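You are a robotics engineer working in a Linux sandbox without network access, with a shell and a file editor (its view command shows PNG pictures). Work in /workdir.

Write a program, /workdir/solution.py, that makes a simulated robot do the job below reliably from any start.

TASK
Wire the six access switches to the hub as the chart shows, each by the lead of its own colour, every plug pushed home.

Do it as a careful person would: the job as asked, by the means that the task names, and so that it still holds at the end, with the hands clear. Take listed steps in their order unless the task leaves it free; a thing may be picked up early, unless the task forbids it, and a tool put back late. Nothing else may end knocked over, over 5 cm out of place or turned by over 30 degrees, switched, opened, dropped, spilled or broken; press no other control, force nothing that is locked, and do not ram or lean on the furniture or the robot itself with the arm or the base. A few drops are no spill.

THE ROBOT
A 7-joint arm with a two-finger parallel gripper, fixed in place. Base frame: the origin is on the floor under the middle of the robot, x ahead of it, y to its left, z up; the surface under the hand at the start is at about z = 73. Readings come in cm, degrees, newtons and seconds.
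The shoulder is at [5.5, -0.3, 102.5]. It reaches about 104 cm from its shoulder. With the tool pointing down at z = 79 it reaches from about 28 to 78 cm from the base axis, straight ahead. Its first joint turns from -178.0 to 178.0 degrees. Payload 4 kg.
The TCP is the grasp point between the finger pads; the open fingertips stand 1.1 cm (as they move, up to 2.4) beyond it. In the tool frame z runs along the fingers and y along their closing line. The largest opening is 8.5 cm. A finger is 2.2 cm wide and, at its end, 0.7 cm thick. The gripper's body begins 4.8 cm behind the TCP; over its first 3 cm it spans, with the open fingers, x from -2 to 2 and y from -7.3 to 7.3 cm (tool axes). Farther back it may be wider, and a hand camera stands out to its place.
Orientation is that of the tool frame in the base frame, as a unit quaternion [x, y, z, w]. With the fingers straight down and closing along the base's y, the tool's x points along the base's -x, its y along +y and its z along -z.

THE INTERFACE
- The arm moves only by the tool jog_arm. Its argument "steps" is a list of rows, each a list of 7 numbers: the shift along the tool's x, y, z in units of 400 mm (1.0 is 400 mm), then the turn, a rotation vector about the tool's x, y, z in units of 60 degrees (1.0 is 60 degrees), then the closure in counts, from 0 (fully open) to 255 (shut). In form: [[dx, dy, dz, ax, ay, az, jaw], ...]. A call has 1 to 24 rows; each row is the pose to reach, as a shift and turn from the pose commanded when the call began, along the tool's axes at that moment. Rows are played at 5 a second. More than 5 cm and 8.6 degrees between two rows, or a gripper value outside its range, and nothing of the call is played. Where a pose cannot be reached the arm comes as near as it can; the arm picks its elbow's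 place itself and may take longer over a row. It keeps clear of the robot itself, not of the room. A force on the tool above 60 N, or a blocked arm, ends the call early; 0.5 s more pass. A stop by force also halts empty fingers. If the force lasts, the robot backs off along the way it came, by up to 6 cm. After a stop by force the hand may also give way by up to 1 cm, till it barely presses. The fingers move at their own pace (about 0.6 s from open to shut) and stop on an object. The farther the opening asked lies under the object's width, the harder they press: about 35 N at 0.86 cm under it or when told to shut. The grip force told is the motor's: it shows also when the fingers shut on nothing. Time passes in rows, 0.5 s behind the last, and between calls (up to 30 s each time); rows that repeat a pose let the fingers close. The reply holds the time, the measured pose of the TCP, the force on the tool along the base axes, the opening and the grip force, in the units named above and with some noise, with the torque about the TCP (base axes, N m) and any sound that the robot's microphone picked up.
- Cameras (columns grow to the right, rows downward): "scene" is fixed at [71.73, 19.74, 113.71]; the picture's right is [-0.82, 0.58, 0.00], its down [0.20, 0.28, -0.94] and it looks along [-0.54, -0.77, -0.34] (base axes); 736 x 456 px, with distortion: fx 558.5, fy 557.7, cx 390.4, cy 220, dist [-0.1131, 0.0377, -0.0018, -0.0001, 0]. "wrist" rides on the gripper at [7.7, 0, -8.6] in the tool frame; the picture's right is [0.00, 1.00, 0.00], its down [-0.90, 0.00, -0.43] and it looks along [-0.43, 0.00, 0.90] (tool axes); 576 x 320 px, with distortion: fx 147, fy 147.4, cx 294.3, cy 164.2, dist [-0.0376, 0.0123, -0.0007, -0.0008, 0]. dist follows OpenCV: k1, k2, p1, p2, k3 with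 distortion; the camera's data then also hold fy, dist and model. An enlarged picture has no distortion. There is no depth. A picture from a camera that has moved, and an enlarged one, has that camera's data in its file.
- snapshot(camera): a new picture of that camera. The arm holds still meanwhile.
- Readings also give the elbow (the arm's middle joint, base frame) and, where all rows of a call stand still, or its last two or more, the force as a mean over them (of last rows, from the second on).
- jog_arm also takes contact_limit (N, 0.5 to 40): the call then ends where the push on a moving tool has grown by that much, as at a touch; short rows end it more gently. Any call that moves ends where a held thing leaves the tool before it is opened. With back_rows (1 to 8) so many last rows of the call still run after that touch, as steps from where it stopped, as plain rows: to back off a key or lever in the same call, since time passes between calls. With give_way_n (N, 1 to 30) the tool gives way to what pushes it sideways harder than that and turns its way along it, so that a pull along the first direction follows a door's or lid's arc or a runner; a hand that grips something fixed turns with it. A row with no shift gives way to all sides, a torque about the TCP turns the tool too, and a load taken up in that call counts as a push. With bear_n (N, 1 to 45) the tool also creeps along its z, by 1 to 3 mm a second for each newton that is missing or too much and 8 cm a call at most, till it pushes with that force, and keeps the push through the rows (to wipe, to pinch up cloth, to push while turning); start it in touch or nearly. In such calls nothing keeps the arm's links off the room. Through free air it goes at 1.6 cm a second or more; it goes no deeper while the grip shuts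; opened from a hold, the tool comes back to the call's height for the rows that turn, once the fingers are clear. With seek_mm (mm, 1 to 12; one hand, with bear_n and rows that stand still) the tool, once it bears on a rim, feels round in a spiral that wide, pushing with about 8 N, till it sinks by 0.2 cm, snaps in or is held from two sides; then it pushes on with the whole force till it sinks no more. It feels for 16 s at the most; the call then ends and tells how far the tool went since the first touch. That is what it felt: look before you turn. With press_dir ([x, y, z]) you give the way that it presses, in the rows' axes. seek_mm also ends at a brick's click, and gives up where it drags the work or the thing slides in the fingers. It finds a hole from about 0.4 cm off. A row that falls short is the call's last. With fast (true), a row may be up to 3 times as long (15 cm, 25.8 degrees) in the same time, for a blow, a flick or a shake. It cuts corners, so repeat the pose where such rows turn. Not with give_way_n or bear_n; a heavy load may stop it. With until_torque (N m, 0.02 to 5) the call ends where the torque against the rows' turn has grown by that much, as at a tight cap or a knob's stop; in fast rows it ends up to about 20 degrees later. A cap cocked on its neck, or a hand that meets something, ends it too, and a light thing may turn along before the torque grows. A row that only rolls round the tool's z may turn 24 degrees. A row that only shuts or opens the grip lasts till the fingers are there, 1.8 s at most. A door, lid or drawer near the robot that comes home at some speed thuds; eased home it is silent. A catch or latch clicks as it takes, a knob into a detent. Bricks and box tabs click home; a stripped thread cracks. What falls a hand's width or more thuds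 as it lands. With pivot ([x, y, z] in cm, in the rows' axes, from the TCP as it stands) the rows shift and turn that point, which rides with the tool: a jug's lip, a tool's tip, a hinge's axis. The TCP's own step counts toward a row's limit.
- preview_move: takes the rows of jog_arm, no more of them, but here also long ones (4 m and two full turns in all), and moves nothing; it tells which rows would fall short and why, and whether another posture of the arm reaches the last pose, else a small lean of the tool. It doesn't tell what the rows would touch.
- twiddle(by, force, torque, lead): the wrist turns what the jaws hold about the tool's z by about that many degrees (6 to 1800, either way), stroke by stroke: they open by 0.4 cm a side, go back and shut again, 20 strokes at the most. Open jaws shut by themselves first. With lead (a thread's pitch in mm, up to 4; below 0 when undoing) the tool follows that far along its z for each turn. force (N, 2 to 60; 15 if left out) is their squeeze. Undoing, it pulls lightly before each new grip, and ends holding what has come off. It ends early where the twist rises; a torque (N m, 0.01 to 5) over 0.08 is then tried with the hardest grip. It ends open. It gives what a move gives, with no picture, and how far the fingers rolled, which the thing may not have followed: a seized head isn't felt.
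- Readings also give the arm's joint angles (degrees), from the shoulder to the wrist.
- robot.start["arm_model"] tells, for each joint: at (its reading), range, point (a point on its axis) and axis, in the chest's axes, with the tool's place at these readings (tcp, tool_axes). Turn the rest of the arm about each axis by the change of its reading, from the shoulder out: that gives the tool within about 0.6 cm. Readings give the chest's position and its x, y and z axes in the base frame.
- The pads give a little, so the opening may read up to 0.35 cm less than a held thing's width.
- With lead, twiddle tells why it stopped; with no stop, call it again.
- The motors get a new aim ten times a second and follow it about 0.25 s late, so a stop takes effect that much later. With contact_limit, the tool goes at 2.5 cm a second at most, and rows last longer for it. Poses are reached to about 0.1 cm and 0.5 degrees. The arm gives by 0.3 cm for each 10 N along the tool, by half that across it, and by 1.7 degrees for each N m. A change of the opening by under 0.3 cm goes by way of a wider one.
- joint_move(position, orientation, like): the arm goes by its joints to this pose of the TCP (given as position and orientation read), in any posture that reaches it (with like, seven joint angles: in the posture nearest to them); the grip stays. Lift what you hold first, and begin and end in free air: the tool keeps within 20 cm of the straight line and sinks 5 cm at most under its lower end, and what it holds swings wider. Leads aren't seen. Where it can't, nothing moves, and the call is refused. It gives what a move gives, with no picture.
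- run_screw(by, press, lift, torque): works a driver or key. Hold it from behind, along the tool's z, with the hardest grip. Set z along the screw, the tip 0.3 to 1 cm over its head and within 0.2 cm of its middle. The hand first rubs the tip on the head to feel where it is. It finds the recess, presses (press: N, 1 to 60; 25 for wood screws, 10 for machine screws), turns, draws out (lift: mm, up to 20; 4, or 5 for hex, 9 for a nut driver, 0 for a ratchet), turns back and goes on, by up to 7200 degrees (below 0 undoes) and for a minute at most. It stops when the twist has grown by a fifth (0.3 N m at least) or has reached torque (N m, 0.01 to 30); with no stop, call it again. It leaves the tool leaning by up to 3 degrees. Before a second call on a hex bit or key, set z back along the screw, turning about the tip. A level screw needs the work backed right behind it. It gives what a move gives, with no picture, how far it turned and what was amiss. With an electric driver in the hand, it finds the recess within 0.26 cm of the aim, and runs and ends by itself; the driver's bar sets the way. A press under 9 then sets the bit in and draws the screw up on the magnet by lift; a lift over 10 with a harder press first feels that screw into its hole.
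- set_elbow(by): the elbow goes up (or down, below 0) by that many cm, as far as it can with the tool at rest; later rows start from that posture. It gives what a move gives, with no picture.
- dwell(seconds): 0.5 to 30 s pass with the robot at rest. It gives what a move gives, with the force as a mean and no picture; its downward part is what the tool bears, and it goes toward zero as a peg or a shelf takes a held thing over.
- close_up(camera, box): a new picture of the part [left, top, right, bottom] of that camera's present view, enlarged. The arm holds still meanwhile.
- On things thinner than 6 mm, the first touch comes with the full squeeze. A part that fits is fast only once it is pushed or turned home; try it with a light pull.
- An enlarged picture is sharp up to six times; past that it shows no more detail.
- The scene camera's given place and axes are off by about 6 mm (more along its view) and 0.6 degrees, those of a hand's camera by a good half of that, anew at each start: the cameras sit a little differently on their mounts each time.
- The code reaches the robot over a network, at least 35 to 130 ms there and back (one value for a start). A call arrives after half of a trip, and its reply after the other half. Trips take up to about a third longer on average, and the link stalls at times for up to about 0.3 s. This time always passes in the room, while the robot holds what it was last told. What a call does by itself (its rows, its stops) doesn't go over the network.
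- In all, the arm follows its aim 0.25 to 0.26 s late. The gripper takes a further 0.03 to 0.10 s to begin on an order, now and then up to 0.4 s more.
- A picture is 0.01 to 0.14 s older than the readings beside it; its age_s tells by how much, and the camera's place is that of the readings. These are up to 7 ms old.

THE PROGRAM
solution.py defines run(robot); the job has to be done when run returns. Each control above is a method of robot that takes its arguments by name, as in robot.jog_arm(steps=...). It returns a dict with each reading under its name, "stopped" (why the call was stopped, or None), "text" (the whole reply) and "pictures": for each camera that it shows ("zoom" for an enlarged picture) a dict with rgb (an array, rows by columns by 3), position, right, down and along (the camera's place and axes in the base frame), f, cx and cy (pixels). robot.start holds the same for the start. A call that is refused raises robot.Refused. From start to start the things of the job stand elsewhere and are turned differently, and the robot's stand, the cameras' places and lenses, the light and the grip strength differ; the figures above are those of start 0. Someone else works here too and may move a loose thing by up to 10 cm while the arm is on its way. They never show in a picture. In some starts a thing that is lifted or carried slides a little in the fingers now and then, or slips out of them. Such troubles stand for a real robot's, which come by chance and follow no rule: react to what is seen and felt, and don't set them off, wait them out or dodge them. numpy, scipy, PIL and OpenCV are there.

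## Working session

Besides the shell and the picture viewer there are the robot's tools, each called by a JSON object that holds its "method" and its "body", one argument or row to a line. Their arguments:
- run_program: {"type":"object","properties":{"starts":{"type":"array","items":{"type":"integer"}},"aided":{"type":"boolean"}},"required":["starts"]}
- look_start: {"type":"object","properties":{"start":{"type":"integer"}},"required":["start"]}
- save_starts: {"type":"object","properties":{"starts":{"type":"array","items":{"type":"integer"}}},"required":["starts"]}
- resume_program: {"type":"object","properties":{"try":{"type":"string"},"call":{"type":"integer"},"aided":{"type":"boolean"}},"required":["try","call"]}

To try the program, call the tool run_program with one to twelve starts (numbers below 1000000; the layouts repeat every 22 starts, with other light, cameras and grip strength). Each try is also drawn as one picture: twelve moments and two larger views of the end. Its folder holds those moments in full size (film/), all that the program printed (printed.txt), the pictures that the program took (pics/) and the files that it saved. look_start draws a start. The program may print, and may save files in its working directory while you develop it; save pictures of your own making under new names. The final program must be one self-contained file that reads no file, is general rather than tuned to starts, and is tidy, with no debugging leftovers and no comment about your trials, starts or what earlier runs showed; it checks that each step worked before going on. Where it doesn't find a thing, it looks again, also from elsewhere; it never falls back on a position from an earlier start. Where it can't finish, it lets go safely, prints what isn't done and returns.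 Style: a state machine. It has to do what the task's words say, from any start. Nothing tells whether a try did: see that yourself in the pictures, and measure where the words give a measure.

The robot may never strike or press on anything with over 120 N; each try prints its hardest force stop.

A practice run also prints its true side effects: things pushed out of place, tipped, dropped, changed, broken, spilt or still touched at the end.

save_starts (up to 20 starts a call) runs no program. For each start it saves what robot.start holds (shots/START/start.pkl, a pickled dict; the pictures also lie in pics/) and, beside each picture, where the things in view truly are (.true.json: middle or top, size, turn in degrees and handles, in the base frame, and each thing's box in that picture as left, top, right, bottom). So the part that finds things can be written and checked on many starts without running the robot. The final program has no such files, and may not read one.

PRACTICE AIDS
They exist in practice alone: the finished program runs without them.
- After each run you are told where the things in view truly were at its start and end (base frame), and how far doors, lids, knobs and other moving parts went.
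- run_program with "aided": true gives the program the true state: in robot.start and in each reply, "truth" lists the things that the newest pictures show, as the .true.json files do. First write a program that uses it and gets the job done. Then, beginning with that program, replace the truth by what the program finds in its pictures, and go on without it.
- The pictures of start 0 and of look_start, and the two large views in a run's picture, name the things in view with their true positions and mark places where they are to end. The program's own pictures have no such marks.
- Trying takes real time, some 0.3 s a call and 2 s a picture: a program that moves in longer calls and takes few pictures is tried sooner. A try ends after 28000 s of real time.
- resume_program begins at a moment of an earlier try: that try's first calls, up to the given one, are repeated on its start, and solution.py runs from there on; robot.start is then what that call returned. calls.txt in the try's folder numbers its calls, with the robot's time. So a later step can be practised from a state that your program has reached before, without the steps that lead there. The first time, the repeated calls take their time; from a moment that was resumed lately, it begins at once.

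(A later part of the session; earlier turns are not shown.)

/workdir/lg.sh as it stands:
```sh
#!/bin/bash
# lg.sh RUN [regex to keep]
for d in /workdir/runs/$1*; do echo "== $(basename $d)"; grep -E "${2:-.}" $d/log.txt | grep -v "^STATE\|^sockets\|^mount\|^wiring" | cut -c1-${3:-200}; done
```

```bash
cd /workdir; ./lg.sh 016_start11 "." 250 | tail -22; ./lg.sh 016 "inspect|seat|TRAVEL|POSTURE|REFUSED|calib" 170 | grep -v "^inspect.*{.*}$" | head -50
```

```text
settle [ 0.01 -0.01  0.03] [0. 0. 0.] [ 0.01 -0.04  0.04] [-84.  56.  -1.  46.   1.  78.  48.]
settle [-0.02  0.   -0.01] [-0.09 -0.06 -0.11] [-0.03 -0.03 -0.  ] [-66.  44.  15.  75.   0.  50. -45.]
settle [-0.02  0.01  0.  ] [0. 0. 0.] [ 0.02  0.   -0.  ] [ -28.   42.   15.   90.   25.   55. -112.]
calib 53 0.009644861419274895 0.020548717285552912 [6, 6, 6, 7, 6, 5, 2, 3, 3, 4, 3, 2]
chart [43.565752132631914, -73.8974801105553, 73.84911661484307, -140.96509993227912]
REFUSED it found no way there; nothing moved
POSTURE [-63.  50. -23.  34.  14. 102.   3.] [-59.  65. -10.   0.  11. 119.  14.]
TRAVEL FAILED 3 None [ 40.2  -53.88 103.59] [ 40.033 -57.117 103.919] [ 40.033 -57.117 103.919] [-59.   62.1 -19.5   5.9  17.6 116.5  10.6] [-58.769  64.739 -10.      0.     11.088 119.142  14.255] [ 0.8 -0.6  0.6]
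REFUSED it found no way there; nothing moved
POSTURE [-63.  51. -24.  33.  15. 102.   3.] [-59.  65. -10.   0.  11. 119.  14.]
TRAVEL FAILED 3 None [ 40.17 -53.93 103.65] [ 40.033 -57.117 103.919] [ 40.033 -57.117 103.919] [-58.8  62.5 -19.9   4.9  18.4 117.   11.2] [-58.769  64.739 -10.      0.     11.088 119.142  14.255] [-0.4 -1.  -0.5]
REFUSED it found no way there; nothing moved
POSTURE [-60.  50. -11.  34.   5. 102.   5.] [-59.  65.  -0.   0.   1. 119.  14.]
TRAVEL FAILED 3 None [ 40.19 -53.94 103.68] [ 40.033 -57.117 103.919] [ 40.033 -57.117 103.919] [-58.5  61.8  -8.7   5.9   7.5 116.4  11.2] [-58.769  64.739  -0.      0.      1.088 119.142  14.255] [-0.1  0.3  1.2]
REFUSED it found no way there; nothing moved
POSTURE [-60.  50. -11.  34.   5. 102.   5.] [-59.  65.  -0.   0.   1. 119.  14.]
TRAVEL FAILED 3 None [ 40.17 -54.61 103.49] [ 40.033 -57.117 103.919] [ 40.033 -57.117 103.919] [-58.6  64.  -30.2   2.1  29.3 117.5  11.8] [-58.769  64.739  -0.      0.      1.088 119.142  14.255] [ 0.2 -0.8 -0.4]
REFUSED it found no way there; nothing moved
POSTURE [-60.  49. -11.  34.   5. 101.   6.] [-59.  65.  -0.   0.   1. 119.  14.]
TRAVEL FAILED 3 None [ 40.25 -53.78 103.55] [ 40.033 -57.117 103.919] [ 40.033 -57.117 103.919] [-58.2  63.2  -8.1   2.9   6.9 118.4  11.1] [-58.769  64.739  -0.      0.      1.088 119.142  14.255] [-0.2 -0.1 -0.4]
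home []
PRINT Not done: no plug in hub socket 1, hub socket 2, hub socket 3, hub socket 4, hub socket 5, hub socket 6, the red switch, the orange switch, the yellow switch, the green switch, the blue switch, the purple switch.
== 016_start1
calib 56 0.013321936193534752 0.04075248663552567 [6, 6, 6, 6, 6, 6, 3, 4, 3, 3, 4, 3]
TRAVEL FAILED 1 stopped in row 1: the arm was blocked; the commanded pose is now the measured one [ 23.33 -50.16  86.76] [ 25.306 -51.545  94.477] [ 11.653 -57.1   101.72
TRAVEL FAILED 1 stopped in row 1: the force on the tool changed by as much as was asked; the commanded pose now lies on the row's line, as far along as the tool got [ 23.
seat 2 0.21840528094483602 1.1
== 016_start10
calib 57 0.012822089010253463 0.04575150261137162 [6, 6, 7, 7, 6, 5, 3, 4, 3, 3, 4, 3]
== 016_start11
calib 53 0.009644861419274895 0.020548717285552912 [6, 6, 6, 7, 6, 5, 2, 3, 3, 4, 3, 2]
REFUSED it found no way there; nothing moved
POSTURE [-63.  50. -23.  34.  14. 102.   3.] [-59.  65. -10.   0.  11. 119.  14.]
TRAVEL FAILED 3 None [ 40.2  -53.88 103.59] [ 40.033 -57.117 103.919] [ 40.033 -57.117 103.919] [-59.   62.1 -19.5   5.9  17.6 116.5  10.6] [-58.769  64.739 -10.      0. 
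REFUSED it found no way there; nothing moved
POSTURE [-63.  51. -24.  33.  15. 102.   3.] [-59.  65. -10.   0.  11. 119.  14.]
TRAVEL FAILED 3 None [ 40.17 -53.93 103.65] [ 40.033 -57.117 103.919] [ 40.033 -57.117 103.919] [-58.8  62.5 -19.9   4.9  18.4 117.   11.2] [-58.769  64.739 -10.      0. 
REFUSED it found no way there; nothing moved
POSTURE [-60.  50. -11.  34.   5. 102.   5.] [-59.  65.  -0.   0.   1. 119.  14.]
TRAVEL FAILED 3 None [ 40.19 -53.94 103.68] [ 40.033 -57.117 103.919] [ 40.033 -57.117 103.919] [-58.5  61.8  -8.7   5.9   7.5 116.4  11.2] [-58.769  64.739  -0.      0. 
REFUSED it found no way there; nothing moved
POSTURE [-60.  50. -11.  34.   5. 102.   5.] [-59.  65.  -0.   0.   1. 119.  14.]
TRAVEL FAILED 3 None [ 40.17 -54.61 103.49] [ 40.033 -57.117 103.919] [ 40.033 -57.117 103.919] [-58.6  64.  -30.2   2.1  29.3 117.5  11.8] [-58.769  64.739  -0.      0. 
REFUSED it found no way there; nothing moved
POSTURE [-60.  49. -11.  34.   5. 101.   6.] [-59.  65.  -0.   0.   1. 119.  14.]
TRAVEL FAILED 3 None [ 40.25 -53.78 103.55] [ 40.033 -57.117 103.919] [ 40.033 -57.117 103.919] [-58.2  63.2  -8.1   2.9   6.9 118.4  11.1] [-58.769  64.739  -0.      0. 
== 016_start13
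calib 55 0.014823158352158467 0.03789786520503592 [6, 6, 7, 7, 6, 5, 2, 3, 3, 4, 3, 3]
== 016_start15
POSTURE [-60.  -0.  13. 110.  -5.  62.  29.] [-73.   0.  -0. 110.  -5.  61.  29.]
POSTURE [-63.   2.  16. 118.  -8.  52.  38.] [-78.   3.  -0. 117.  -7.  52.  37.]
calib 57 0.014141487216704126 0.024434422335861697 [6, 6, 6, 7, 6, 6, 3, 4, 3, 3, 4, 3]
TRAVEL FAILED 1 stopped in row 1: the force on the tool changed by as much as was asked; the commanded pose now lies on the row's line, as far along as the tool got [ 33.
== 016_start21
calib 56 0.013854488480103094 0.03476676500893781 [6, 6, 6, 6, 6, 6, 3, 4, 3, 3, 4, 3]
seat 0 -0.03066911752510748 1.06
== 016_start5
calib 56 0.012709578192063479 0.02696211314363051 [6, 6, 6, 6, 6, 6, 3, 4, 3, 3, 4, 3]
TRAVEL FAILED 2 None [ 38.61 -18.48  83.16] [ 39.469 -19.556  83.701] [ 47.811 -28.315  78.572] [ 44.1  53.5  73.1 129.4 -44.3  25.9 -42.3] [ 42.884  55.839  71.466 127.8
TRAVEL FAILED 1 stopped in row 1: the force on the tool changed by as much as was asked; the commanded pose now lies on the row's line, as far along as the tool got [ 47.
TRAVEL FAILED 2 None [ 50.1  -28.09  83.29] [ 50.222 -29.27   83.749] [ 50.119 -29.163  78.737] [ 16.6  49.9  64.9 113.2 -68.8  33.   14.2] [ 16.422  53.194  66.217 111.6
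TRAVEL FAILED 2 None [ 49.91 -28.54  83.38] [ 50.222 -29.27   83.749] [ 50.119 -29.163  78.737] [ 17.   50.3  65.3 113.6 -69.1  32.   14.8] [ 16.422  53.194  66.217 111.6
TRAVEL FAILED 2 None [ 45.54 -24.06  83.46] [ 45.814 -24.757  83.799] [ 51.629 -27.621  78.497] [-27.3  34.5   7.2 102.   -7.5  42.6  12.8] [-27.464  34.466   7.16  101.4
seat 9 0.11536559158568593 0.01
TRAVEL FAILED 4 None [ 44.03 -28.79  83.35] [ 44.859 -28.938  83.785] [ 48.964 -30.166  78.737] [-25.2  54.9  32.8  70.9 -27.9  86.5 -39.1] [-25.326  55.694  32.689  68.8
seat 2 0.1390978633215525 1.07
seat 1 0.19931608046044857 1.07
seat 5 0.10221621781563783 1.08
== 016_start7
calib 57 0.016903133620174003 0.045383645496920616 [6, 6, 6, 6, 6, 6, 3, 4, 3, 4, 4, 3]
seat 1 0.34654627138137073 1.1
seat 8 0.28808101783334905 1.08
```

```bash
cd /workdir && for s in 1 7 21; do ./lg.sh 016_start$s "inspect|seat|push|released|PRINT" 150 | awk -v s=$s '/^== /{print; if ($2=="016_start"s) k=1; else k=0; next} k&&/^inspect/{on=1} k&&on'; done; grep -h "^released" runs/016*/log.txt | awk '{print $NF}' | cut -c1-5 | sort -n | tr '\n' ' '
```

```text
== 016_start1
inspect 0 25 {8: 0.04, 9: 0.04, 6: 0.04}
inspect 30 35 {0: 0.1, 1: 0.06, 2: 0.16, 3: 0.06, 4: 0.1, 5: 0.08}
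seat 2 0.21840528094483602 1.1
push 0.1 [0.02 0.08] [-0.24  0.96 12.6 ] 
push 0.09 [0.02 0.07] [-0.6   2.52 21.19] 
released [ 0.  -0.4  0. ] None gap 0.10000000000000003
inspect 0 25 {8: 0.08, 9: 0.02, 6: 0.06}
inspect 0 25 {0: 0.04, 1: 0.04, 2: 0.06, 3: 0.02, 4: 0.04, 5: 0.06}
inspect 60 35 {10: 0.08, 11: 0.0, 7: 0.02}
PRINT All six leads are plugged in.
== 016_start10
== 016_start11
== 016_start13
== 016_start15
== 016_start7
inspect 0 25 {8: 0.08, 9: 0.04, 6: 0.08}
inspect 0 25 {0: 0.02, 3: 0.0, 4: 0.04, 5: 0.02}
inspect 30 35 {0: 0.02, 3: 0.0, 4: 0.04, 5: 0.02, 1: 0.12}
inspect -30 25 {0: 0.02, 3: 0.0, 4: 0.04, 5: 0.02, 1: 0.12}
inspect 60 35 {0: 0.02, 3: 0.0, 4: 0.04, 5: 0.02, 1: 0.12}
seat 1 0.34654627138137073 1.1
push 0.34 [ 0.29 -0.12] [ 2.36  0.   13.03] 
push -0.98 [ 0.83 -0.06] [ 4.87 -2.72 14.59] 
released [-0.7 -0.3 -0.6] None gap None
inspect 0 25 {8: 0.18, 9: 0.02, 6: -0.02}
seat 8 0.28808101783334905 1.08
push 0.26 [0.04 0.02] [-1.58  0.35 13.33] 
push -0.18 [ 0.1  -0.05] [-2.76  0.48 19.26] 
released [-0.2 -0.2 -0.3] None gap 0.020000000000000018
inspect 0 25 {8: -0.02, 9: 0.02, 6: 0.0}
inspect 0 25 {0: 0.0, 3: 0.04, 4: 0.08, 5: 0.06}
inspect 30 35 {0: 0.0, 3: 0.04, 4: 0.08, 5: 0.06}
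inspect -30 25 {0: 0.0, 3: 0.04, 4: 0.08, 5: 0.06, 2: -0.04}
inspect 60 35 {0: 0.0, 3: 0.04, 4: 0.08, 5: 0.06, 2: -0.04}
PRINT The plug in hub socket 2 was pushed but is not seen to be home.
inspect 60 35 {10: 0.02, 11: -0.02, 7: 0.0}
PRINT All six leads are plugged in.
== 016_start21
inspect 0 35 {8: 0.04, 9: 0.0, 6: 0.04}
inspect 0 35 {2: 0.08, 3: 0.08, 4: 0.1, 5: 0.08}
inspect -30 35 {2: 0.08, 3: 0.08, 4: 0.1, 5: 0.08}
inspect 30 35 {2: 0.08, 3: 0.08, 4: 0.1, 5: 0.08}
inspect -60 35 {2: 0.08, 3: 0.08, 4: 0.1, 5: 0.08, 0: -0.14}
released [ 0.5 -0.7  1.1] None gap None
inspect 0 35 {8: 0.1, 9: 0.02, 6: 0.02}
inspect 0 35 {2: 0.06, 3: 0.06, 4: 0.08, 5: 0.06}
inspect -30 35 {2: 0.06, 3: 0.06, 4: 0.08, 5: 0.06, 0: 0.14, 1: -0.14}
seat 0 -0.03066911752510748 1.06
push -0.14 [-0.14  0.03] [-0.88  1.95 12.83] 
push -0.48 [-0.09  0.05] [-1.47  2.52 19.33] 
released [ 0.   0.  -0.4] None gap -0.12000000000000001
inspect 0 35 {8: 0.04, 9: 0.04, 6: 0.04}
inspect 0 35 {0: 0.02, 3: 0.06, 4: 0.06, 5: 0.06}
inspect -30 35 {0: 0.02, 3: 0.06, 4: 0.06, 5: 0.06}
inspect 30 35 {0: 0.02, 3: 0.06, 4: 0.06, 5: 0.06}
inspect -60 35 {0: 0.02, 3: 0.06, 4: 0.06, 5: 0.06}
PRINT The plug in hub socket 2 was pushed but is not seen to be home.
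released [1.3 1.  0.8] None gap None
inspect 0 35 {8: 0.08, 9: 0.04, 6: 0.0}
inspect 0 35 {0: 0.0, 2: 0.08, 3: 0.08, 4: 0.1, 5: 0.08}
inspect -30 35 {0: 0.0, 2: 0.08, 3: 0.08, 4: 0.1, 5: 0.08}
inspect 30 35 {0: 0.0, 2: 0.08, 3: 0.08, 4: 0.1, 5: 0.08}
inspect -60 35 {0: 0.0, 2: 0.08, 3: 0.08, 4: 0.1, 5: 0.08}
PRINT The plug in hub socket 2 was pushed but is not seen to be home.
inspect 0 25 {10: -0.04, 11: -0.02, 7: -0.04}
PRINT All six leads are plugged in.
-0.14 -0.14 -0.14 -0.14 -0.14 -0.14 -0.12 -0.12 -0.12 -0.12 -0.12 -0.12 -0.12 -0.12 -0.12 -0.12 -0.12 -0.12 -0.12 -0.1 -0.1 -0.1 -0.1 -0.1 -0.1 -0.1 -0.1 -0.1 -0.1 -0.1 -0.08 -0.08 -0.08 -0.08 -0.08 -0.08 -0.08 -0.08 -0.08 -0.08 -0.06 -0.06 -0.06 -0.03 -0.01 -0.01 -0.01 0.0 0.0 0.0 0.0 0.0 0.0 0.0 0.0 0.0 0.0 None None None None None None None None None None None 0.020 0.020 0.020 0.020 0.020 0.020 0.020 0.020 0.020 0.020 0.020 0.020 0.020 0.040 0.040 0.040 0.040 0.040 0.040 0.040 0.040 0.040 0.060 0.100 0.14 0.14 0.14 0.160 0.180 
```

```bash
cd /workdir && grep -B14 -A8 "TRAVEL FAILED 1 stopped in row 1: the arm" runs/016_start1/log.txt | cut -c1-330
```

```text
look 8 2 [-132.   60.  -22.   77.  -40.   67.  126.]
refit [ 0.01 -0.06 -0.06] z 3.16 pitch 0.2 yaw 0.4 fit 0.96
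regrasp (0.13, 2.5, 50)
down [-0.03  0.01 -0.13] w 2.58 2.5 [0.7 0.7 0.6] False
hold tip [-0.07  0.18  0.08] tilt [0.4 0.1] fit 0.86 w 1.08
STATE CARRY t=674.9 real=613
berth lean 40 tilt 40 cost 0.88 [-56.  65.  -1.  52.  31.  92.  43.]
STATE INSERT t=683.9 real=627
hold tip [ 0.04  0.04 -0.01] tilt [0.1 0.1] fit 0.91 w 1.08
dab 0 0 0.78 [-0.05 -0.02] [-0.25 -0.32  2.51]
push 0.02 [-0.07 -0.02] [-0.03  0.82  9.62] heard: snap
STATE RELEASE t=698.7 real=651
released [-0.9 -0.1 -0.5] None gap -0.08
STATE SURVEY t=703.5 real=659
TRAVEL FAILED 1 stopped in row 1: the arm was blocked; the commanded pose is now the measured one [ 23.33 -50.16  86.76] [ 25.306 -51.545  94.477] [ 11.653 -57.1   101.728] [-51.8  63.1   2.9  52.7  30.9  98.1  41.6] [-52.153  54.564   1.038  51.447  30.868  98.706  41.6  ] [-1.4  0.8 -5.6]
STATE SURVEY t=707.0 real=664
TRAVEL FAILED 1 stopped in row 1: the force on the tool changed by as much as was asked; the commanded pose now lies on the row's line, as far along as the tool got [ 23.73 -50.72  90.11] [ 25.325 -51.585  94.478] [ 11.653 -57.1   101.728] [-52.9  60.8   3.4  48.8  28.3 101.5  44.2] [-51.579  54.72    2.471  51.227  29.999  98.5
STATE SURVEY t=710.6 real=669
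survey 11
STATE CHOOSE t=726.2 real=683
  rank yellow 21.9 set()
  move yellow 0.0 PICK (array([-28.3,  27.8,   0.5]), 178, 0) (3.6, 1.28)
  rank green 22.0 set()
```

```bash
cd /workdir && ls && wc -l src/*.py && cat src/a_core.py
```

```text
at.py
base.py
build.sh
cal0.pkl
cam.py
dev.py
e1.py
e2.py
ed.py
kin.py
lg.sh
mont.py
old
pics
runs
shots
solution.py
src
start0
sv.py
t1.py
t10.py
t11.py
t12.py
t13.py
t14.py
t15.py
t16.py
t2.py
t3.py
t4.py
t5.py
t6.py
t7.py
t8.py
t9.py
v
  199 src/a_core.py
  222 src/b_arm.py
  169 src/c_row.py
   82 src/d_chart.py
  313 src/e_leads.py
  293 src/f_room.py
  544 src/g_job.py
   20 src/x_dev.py
 1842 total
"""Wires six access switches to their hub as the chart shows.

A state machine: find the row of switches, measure the sockets (which also calibrates the hand
camera), read the chart, then, plug by plug: survey the leads, pick a plug up with the hand leaning,
stand it upright over its socket, push it home and check it.  Units are cm, degrees and newtons.
"""
from collections import Counter
from dataclasses import dataclass
from enum import Enum, auto
from itertools import product

import cv2
import numpy as np
from scipy.ndimage import binary_fill_holes, map_coordinates
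from scipy.optimize import least_squares, linear_sum_assignment
from scipy.sparse.csgraph import dijkstra
from scipy.spatial import cKDTree
from scipy.spatial.transform import Rotation

LEFT, UP = np.eye(3)[1:]
COLOURS = ("red", "orange", "yellow", "green", "blue", "purple")
HUES = ((-22, 13), (13, 38), (38, 78), (95, 172), (207, 243), (250, 312))

# Sizes of the things.
TABLE_Z = 73.0
HUB_HEIGHT, HUB_PITCH, HUB_DISC = 2.6, 3.4, 0.76
CAP_HEIGHT, CAP_RADIUS, CAP_TO_SOCKET = 2.3, 3.0, 4.3
BLOCK_HEIGHT, RING_OUTER, RING_INNER = 2.0, 0.85, 0.5
BARREL_RADIUS, BARREL_LENGTH, RELIEF_LENGTH, PIN_LENGTH = 0.55, 2.8, 0.9, 1.4
CABLE_RADIUS, CABLE_LENGTH = 0.2, 42.0
HUB_BOX = ((-10.7, -4.1, 0.0), (10.7, 3.3, HUB_HEIGHT))
HUB_FEET = ((7.0, -6.3, 0.0), (9.5, 5.5, 0.5))
BLOCK_BOX = ((-1.4, -3.0, -BLOCK_HEIGHT), (1.4, 1.4, 0.0))
CHART_WIDTH, CHART_HEIGHT, CHART_LEAN, CHART_FOOT = 43.0, 29.7, 30.0, 0.9
CHART_TOP_ROW, CHART_PITCH, CHART_DISC_X, CHART_LINE_END_X, CHART_BOX_X = 22.0, 3.865, -17.1, 2.45, 4.55

# Sizes of the robot.
UPPER_ARM, FOREARM, HAND_LENGTH = 42.1, 31.4, 31.0
JOINT_LIMITS = np.array([172.0, 122.0, 172.0, 142.0, 172.0, 115.0, 172.0])
JOINT_MARGINS = np.array([40.0, 25.0, 60.0, 14.0, 50.0, 20.0, 50.0])
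ELBOW_SWINGS = np.arange(-60.0, 61.0, 10.0)
FINGER_CORNER = np.array([-1.1, 0.0, 2.4])
RELEASE_WIDTH = 1.8
SEATED_GAP = 0.11

# The angles at which a plug may lie between the fingers, each with its cost in the plans.
HOLDS = {40: 0.0, 46: 0.4, 33: 0.3, 27: 0.7}

# The numerals 1 to 6 as the chart prints them, row by row, 2 mm to a mark.
NUMERALS = (
    "........ ...###.. ..####.. ..####.. ...###.. ...###.. ...###.. "
    "...###.. ...###.. ...###.. ...###.. ...###.. ...###.. ........",
    "........ .#####.. .######. .##..##. .##..##. .##.###. ....###. "
    "...###.. ...##... ..###... .###.... .######. .######. ........",
    "........ ..####.. .######. .##..##. .....##. ....###. ...####. "
    "....###. .....##. .##..##. .##..##. .######. .######. ........",
    "........ ...####. ..#####. ..#####. ..#####. ..#####. .##.###. "
    ".##.###. .##.###. #######. ######## ....###. ....###. ........",
    "........ .######. .######. .##..... .#####.. .######. .######. "
    ".....##. .....##. .##..##. .##..##. .######. .######. ........",
    "........ ..####.. .######. .##..##. .##..... .##..... .######. "
    ".######. .##..##. .##..##. .##..##. .######. ..####.. ........",
)


# ---------------------------------------------------------------- geometry

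def unit(v):
    v = np.asarray(v, float)
    return v / np.linalg.norm(v, axis=-1, keepdims=True)


def wrap(angle):
    return (angle + 180.0) % 360.0 - 180.0


def heading(v):
    return float(np.degrees(np.arctan2(v[1], v[0])))


def level(yaw):
    return np.array([np.cos(np.radians(yaw)), np.sin(np.radians(yaw)), 0.0])


def turn(axis, angle):
    """The matrix of a turn about a unit axis, or one for each of several angles."""
    cross = np.cross(np.eye(3), axis)
    angle = np.radians(angle)[..., None, None]
    return np.eye(3) + np.sin(angle) * cross + (1 - np.cos(angle)) * cross @ cross


def angle_between(a, b):
    return float(np.degrees(np.arccos(np.clip(unit(a) @ unit(b), -1, 1))))


def tool_axes(yaw, tilt):
    """The camera's side of the hand faces `yaw`; the fingers lean that way by `tilt`."""
    x = level(yaw)
    return np.column_stack([x, np.cross(-UP, x), -UP]) @ turn(LEFT, tilt)


def disc(radius):
    n = int(radius)
    rows, cols = np.mgrid[-n:n + 1, -n:n + 1]
    return (np.hypot(rows, cols) <= radius).astype(np.uint8)


class Sheet:
    """A rectangle of a plane, sampled as a picture: columns run along `across`, rows along `along`."""

    def __init__(self, origin, across, along, span_across, span_along, step):
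        self.across, self.along, self.step = np.asarray(across), np.asarray(along), step
        self.corner = origin + span_across[0] * self.across + span_along[0] * self.along
        self.shape = (int(round((span_along[1] - span_along[0]) / step)) + 1,
                      int(round((span_across[1] - span_across[0]) / step)) + 1)

    @classmethod
    def around(cls, centre, half, step):
        return cls(np.asarray(centre, float), level(0), level(90), (-half, half), (-half, half), step)

    def point(self, col, row):
        return self.corner + self.step * (np.multiply.outer(col, self.across) + np.multiply.outer(row, self.along))

    def grid(self):
        rows, cols = np.indices(self.shape)
        return self.point(cols, rows)


# ---------------------------------------------------------------- pictures

def colour_labels(rgb):
    """For each pixel the index of its lead colour, or -1."""
    hue, sat, value = cv2.split(cv2.cvtColor(rgb.astype(np.float32) / 255, cv2.COLOR_RGB2HSV))
    hue = (hue + 30) % 360 - 30
    labels = np.full(hue.shape, -1, np.int8)
    for index, (low, high) in enumerate(HUES):
        floor = {"blue": 0.47, "green": 0.36, "purple": 0.36}.get(COLOURS[index], 0.44)
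        labels[(hue >= low) & (hue < high) & (sat > floor) & (sat * value > 0.09)] = index
    return labels


class View:
    """A picture with its camera.  `mount` corrects the camera's place: a shift and a turn in its own axes."""

    def __init__(self, picture, mount=None):
        self.rgb = picture["rgb"]
        self.told_place = np.array(picture["position"], float)
        self.told_axes = np.array([picture["right"], picture["down"], picture["along"]], float)
        self.focal = np.array([picture["f"], picture.get("fy", picture["f"])], float)
        self.centre = np.array([picture["cx"], picture["cy"]], float)
        self.dist = np.array(picture.get("dist", np.zeros(5)), float)
        self.size = np.array(self.rgb.shape[1::-1])
        self._labels = None
        self.correct(np.zeros(6) if mount is None else mount)

    def correct(self, mount):
        self.place = self.told_place + mount[:3] @ self.told_axes
        self.axes = Rotation.from_rotvec(mount[3:]).as_matrix() @ self.told_axes

    @property
    def labels(self):
        if self._labels is None:
            self._labels = colour_labels(cv2.GaussianBlur(self.rgb, (0, 0), 0.6))
        return self._labels

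    def project(self, points):
        q = (np.asarray(points) - self.place) @ self.axes.T
        xy = np.clip(q[..., :2] / np.maximum(q[..., 2:], 1e-3), -4, 4)
        if self.dist.any():
            k1, k2, p1, p2, k3 = self.dist
            x, y = xy[..., 0], xy[..., 1]
            r2 = x * x + y * y
            gain = 1 + r2 * (k1 + r2 * (k2 + r2 * k3))
            xy = np.stack([x * gain + 2 * p1 * x * y + p2 * (r2 + 2 * x * x),
                           y * gain + p1 * (r2 + 2 * y * y) + 2 * p2 * x * y], -1)
        return xy * self.focal + self.centre

    def sees(self, points, margin=0):
        pixels = self.project(points)
        return ((pixels >= margin) & (pixels <= self.size - 1 - margin)).all(-1)

    def scale(self, point):
        """Pixels for each cm at that point."""
        return self.focal[0] / ((point - self.place) @ self.axes[2])

    def rays(self, pixels):
        """Directions through pixels of a picture without distortion."""
        return np.column_stack([(pixels - self.centre) / self.focal, np.ones(len(pixels))]) @ self.axes

    def lookup(self, image, points, outside):
        """The values of an image of this view's size at these points."""
        pixels = np.rint(self.project(points)).astype(int)
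        inside = ((pixels >= 0) & (pixels < self.size)).all(-1)
        pixels[~inside] = 0
        return np.where(inside, image[pixels[..., 1], pixels[..., 0]], outside)

    def sample(self, points, image=None):
        pixels = self.project(points).astype(np.float32)
        return cv2.remap(self.rgb if image is None else image, pixels[..., 0], pixels[..., 1], cv2.INTER_LINEAR)
```

```bash
cd /workdir && cat src/b_arm.py
```

```text
# ---------------------------------------------------------------- the arm

@dataclass
class Pose:
    """A place of the TCP and the tool's axes there."""
    place: np.ndarray
    axes: np.ndarray

    @classmethod
    def holding(cls, point, target, yaw, tilt):
        """The pose of this yaw and tilt that has a point of the tool frame at `target`."""
        axes = tool_axes(yaw, tilt)
        return cls(target - axes @ point, axes)

    @property
    def yaw(self):
        return heading([-self.axes[1, 1], self.axes[0, 1]])

    @property
    def tilt(self):
        return angle_between(self.axes[:, 2], -UP)

    def shifted(self, by):
        return Pose(self.place + by, self.axes)

    def backed(self, by):
        return self.shifted(-by * self.axes[:, 2])

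    def turn_to(self, other):
        return Rotation.from_matrix(self.axes.T @ other.axes).as_rotvec(degrees=True)

    def is_near(self, other, distance, angle):
        return np.linalg.norm(other.place - self.place) <= distance and np.linalg.norm(self.turn_to(other)) <= angle

    def path_to(self, other, step):
        """Poses on the straight way to another, at most `step` cm and 8 degrees apart; this one is left out."""
        shift, spin = other.place - self.place, self.turn_to(other)
        count = int(max(np.linalg.norm(shift) / step, np.linalg.norm(spin) / 8)) + 1
        return [Pose(self.place + share * shift, self.axes @ Rotation.from_rotvec(np.radians(share * spin)).as_matrix())
                for share in np.arange(1, count + 1) / count]

    def to_base(self, points):
        return self.place + np.asarray(points) @ self.axes.T

    def to_tool(self, points):
        return (np.asarray(points) - self.place) @ self.axes


def ball_joint(first, bend, last):
    """The turn made by three joints in a row, as in the shoulder and the wrist."""
    return turn(UP, first) @ turn(LEFT, bend) @ turn(UP, last)


def ball_joint_angles(turns):
    """For each of several turns both sets of angles that make it: bent one way, and bent the other."""
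    angles = np.degrees([np.arctan2(turns[:, 1, 2], turns[:, 0, 2]), np.arccos(np.clip(turns[:, 2, 2], -1, 1)),
                         np.arctan2(turns[:, 2, 1], -turns[:, 2, 0])]).T
    return np.array([angles, wrap(angles * [1, -1, 1] + [180, 0, 180])])


def triangle_angle(a, b, opposite):
    return np.degrees(np.arccos(np.clip((a * a + b * b - opposite * opposite) / (2 * a * b), -1, 1)))


class Arm:
    """Moves the hand and takes the hand camera's pictures."""

    def __init__(self, robot):
        self.robot = robot
        self.mount = np.zeros(6)
        self.heard = ""
        self.shoulder = np.array(robot.start["chest position"]) + [robot.start["arm_model"]["point"][0][0], 0, 0]
        self.note(robot.start)
        self.jaw = self.counts(self.width)
        self.wide = View(robot.start["pictures"]["wrist"])
        self.lens_place = self.pose.to_tool(self.wide.told_place)
        self.lens_axes = self.wide.told_axes @ self.pose.axes

    def note(self, reply):
        self.pose = Pose(np.array(reply["position"], float), Rotation.from_quat(reply["orientation"]).as_matrix())
        self.joints = np.array(reply["joint angles"], float)
        self.width = reply["grip_width"]
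        self.force = np.array(reply.get("mean force", reply["contact_force"]), float)
        self.heard += " ".join(line for line in reply["text"].splitlines() if line.startswith("heard"))
        self.reply = reply  # dev

    def call(self, control, **arguments):
        """Runs one of the robot's moves; False if it was refused or stopped."""
        try:
            reply = control(**arguments)
        except self.robot.Refused as refusal:
            log("REFUSED", refusal)
            return False
        self.note(reply)
        return not reply["stopped"]

    # ------------------------------------------------------------ postures

    def hand_at(self, joints):
        upper = ball_joint(joints[0], joints[1], -joints[2])
        fore = upper @ turn(LEFT, joints[3])
        hand = fore @ ball_joint(-joints[4], joints[5], 180 - joints[6])
        return Pose(self.shoulder + UPPER_ARM * upper[:, 2] + FOREARM * fore[:, 2] + HAND_LENGTH * hand[:, 2], hand)

    def postures(self, pose):
        """Joint angles for a pose: one row for each bend of the wrist and each swing of the elbow."""
        span = pose.backed(HAND_LENGTH).place - self.shoulder
        length = np.linalg.norm(span)
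        elbow = 180 - triangle_angle(UPPER_ARM, FOREARM, length)
        lift = angle_between(span, UP) - triangle_angle(UPPER_ARM, length, FOREARM)
        upper = turn(span / length, ELBOW_SWINGS) @ ball_joint(heading(span), lift, 0)
        shoulder = ball_joint_angles(upper)[int(lift < 0)] * [1, 1, -1]
        wrists = ball_joint_angles((upper @ turn(LEFT, elbow)).transpose(0, 2, 1) @ pose.axes)
        return np.vstack([np.column_stack([shoulder, np.full(len(wrist), elbow), wrap([0, 0, 180] + wrist * [-1, 1, -1])])
                          for wrist in wrists])

    def strains(self, poses):
        """For each posture, how near it comes to a limit or to a straight joint: 0 at ease, 1 and more out of reach."""
        joints = np.abs([self.postures(pose) for pose in poses])
        limits = 1 - ((JOINT_LIMITS - joints) / JOINT_MARGINS).min(2)
        return np.max([limits, (60 - joints[..., 3]) / 38, (30 - joints[..., 5]) / 30], (0, 1)).clip(min=0)

    def strain(self, *poses):
        return self.strains(poses).min()

    def best_posture(self, *poses):
        """The posture for the first pose that serves them all and is near the present one, and its cost."""
        joints, strains = self.postures(poses[0]), self.strains(poses)
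        costs = 2 * strains ** 2 + 10 * (strains >= 1) + np.tile(ELBOW_SWINGS / 90, 2) ** 2 + 0.9 * (joints[:, 5] < 0) \
            + np.linalg.norm(joints - self.joints, axis=1) / 250
        return joints[costs.argmin()], costs.min()

    # ------------------------------------------------------------ moves

    @staticmethod
    def counts(width):
        return float(np.clip(255 * (1 - width / 8.5), 0, 255))

    def jog(self, poses, **options):
        rows = [[*(self.pose.to_tool(pose.place) / 40).tolist(), *(self.pose.turn_to(pose) / 60).tolist(), self.jaw]
                for pose in poses]
        return self.call(self.robot.jog_arm, steps=rows, **options)

    def go(self, *route, step=4.0, limit=None):
        """Goes in straight lines; True if the hand got to the end.  With `limit` it stops at a push of that many N."""
        path = [pose for a, b in zip((self.pose, *route), route) for pose in a.path_to(b, step)]
        options = {} if limit is None else {"contact_limit": limit}
        return all(self.jog(path[k:k + 20], **options) and self.pose.is_near(path[k:k + 20][-1], 1.2, 4)
                   for k in range(0, len(path), 20))

    def swing(self, pose, joints):
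        """Goes by the joints to a pose, in the posture nearest to the given one; True if the hand got there."""
        self.call(self.robot.joint_move, position=pose.place.tolist(),
                  orientation=Rotation.from_matrix(pose.axes).as_quat().tolist(), like=joints.tolist())
        if np.abs(self.joints - joints).max() > 12: log("POSTURE", self.joints.round(), joints.round())  # dev
        return self.pose.is_near(pose, 1.2, 4)

    def press(self, force, rows):
        """Creeps straight down, for the time of so many rows, till the hand bears on something with this force."""
        self.jog([self.pose] * rows, bear_n=force, press_dir=(-self.pose.axes[2]).tolist())

    def grip(self, width):
        self.jaw = self.counts(width)
        self.jog([self.pose] * 2)

    # ------------------------------------------------------------ pictures

    def aimed_at(self, target, yaw, tilt, distance):
        """The pose from which the camera sees `target` that far off, a little above its axis and the fingers."""
        sight = unit(self.lens_axes[2] - 0.21 * self.lens_axes[1])
        return Pose.holding(self.lens_place + distance * sight, target, yaw, tilt)

    def snapshot(self):
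        return View(self.robot.snapshot(camera="wrist")["pictures"]["wrist"], self.mount)

    def wide_view(self):
        """The hand camera's present field of view, with no new picture."""
        self.wide.told_place = self.pose.to_base(self.lens_place)
        self.wide.told_axes = self.lens_axes @ self.pose.axes.T
        self.wide.correct(self.mount)
        return self.wide

    def close_up(self, points):
        """An enlarged picture that holds these points."""
        return View(zoom_on(self.robot, "wrist", self.wide_view(), points), self.mount)

    def mosaic(self, points, zoom=2.4):
        """Enlarged pictures that cover these points, joined into one."""
        wide = self.wide_view()
        pixels = np.clip(wide.project(points), 0, wide.size)
        low, high = pixels.min(0), pixels.max(0)
        counts = np.maximum(np.ceil((high - low) * zoom / wide.size - 0.15), 1).astype(int)
        step = (high - low) / counts
        tiles = [enlarge(self.robot, "wrist", wide.size, low + step * cell - 3, low + step * cell + step + 3)
                 for cell in np.ndindex(*counts)]
        focal = zoom * wide.focal[0]
        corners = np.array([(np.array([[0, 0], wide.size]) - [t["cx"], t["cy"]]) * focal / t["f"] for t in tiles])
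        centre = -corners[:, 0].min(0)
        width, height = (corners[:, 1].max(0) + centre).astype(int)
        rgb = np.zeros((height, width, 3), np.uint8)
        for tile in sorted(tiles, key=lambda t: t["f"]):
            gain = focal / tile["f"]
            warp = np.array([[gain, 0, centre[0] - gain * tile["cx"]], [0, gain, centre[1] - gain * tile["cy"]]])
            cv2.warpAffine(tile["rgb"], warp, (width, height), rgb, cv2.INTER_LINEAR, cv2.BORDER_TRANSPARENT)
        return View({**tiles[-1], "rgb": rgb, "f": focal, "cx": centre[0], "cy": centre[1]}, self.mount)


def enlarge(robot, camera, size, low, high):
    half = size / 2 * np.clip(np.max((high - low) / size), 1 / 6, 1)
    middle = np.clip((low + high) / 2, half, size - half)
    box = [int(round(edge)) for edge in (*(middle - half), *(middle + half))]
    return robot.close_up(camera=camera, box=box)["pictures"]["zoom"]


def zoom_on(robot, camera, wide, points):
    pixels = np.clip(wide.project(points), 0, wide.size)
    return enlarge(robot, camera, wide.size, pixels.min(0), pixels.max(0))


def box_around(points, margin):
    """Points that span the given ones and a margin on the level."""
    return np.concatenate([np.atleast_2d(points) + margin * level(yaw) for yaw in range(0, 360, 45)])
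```

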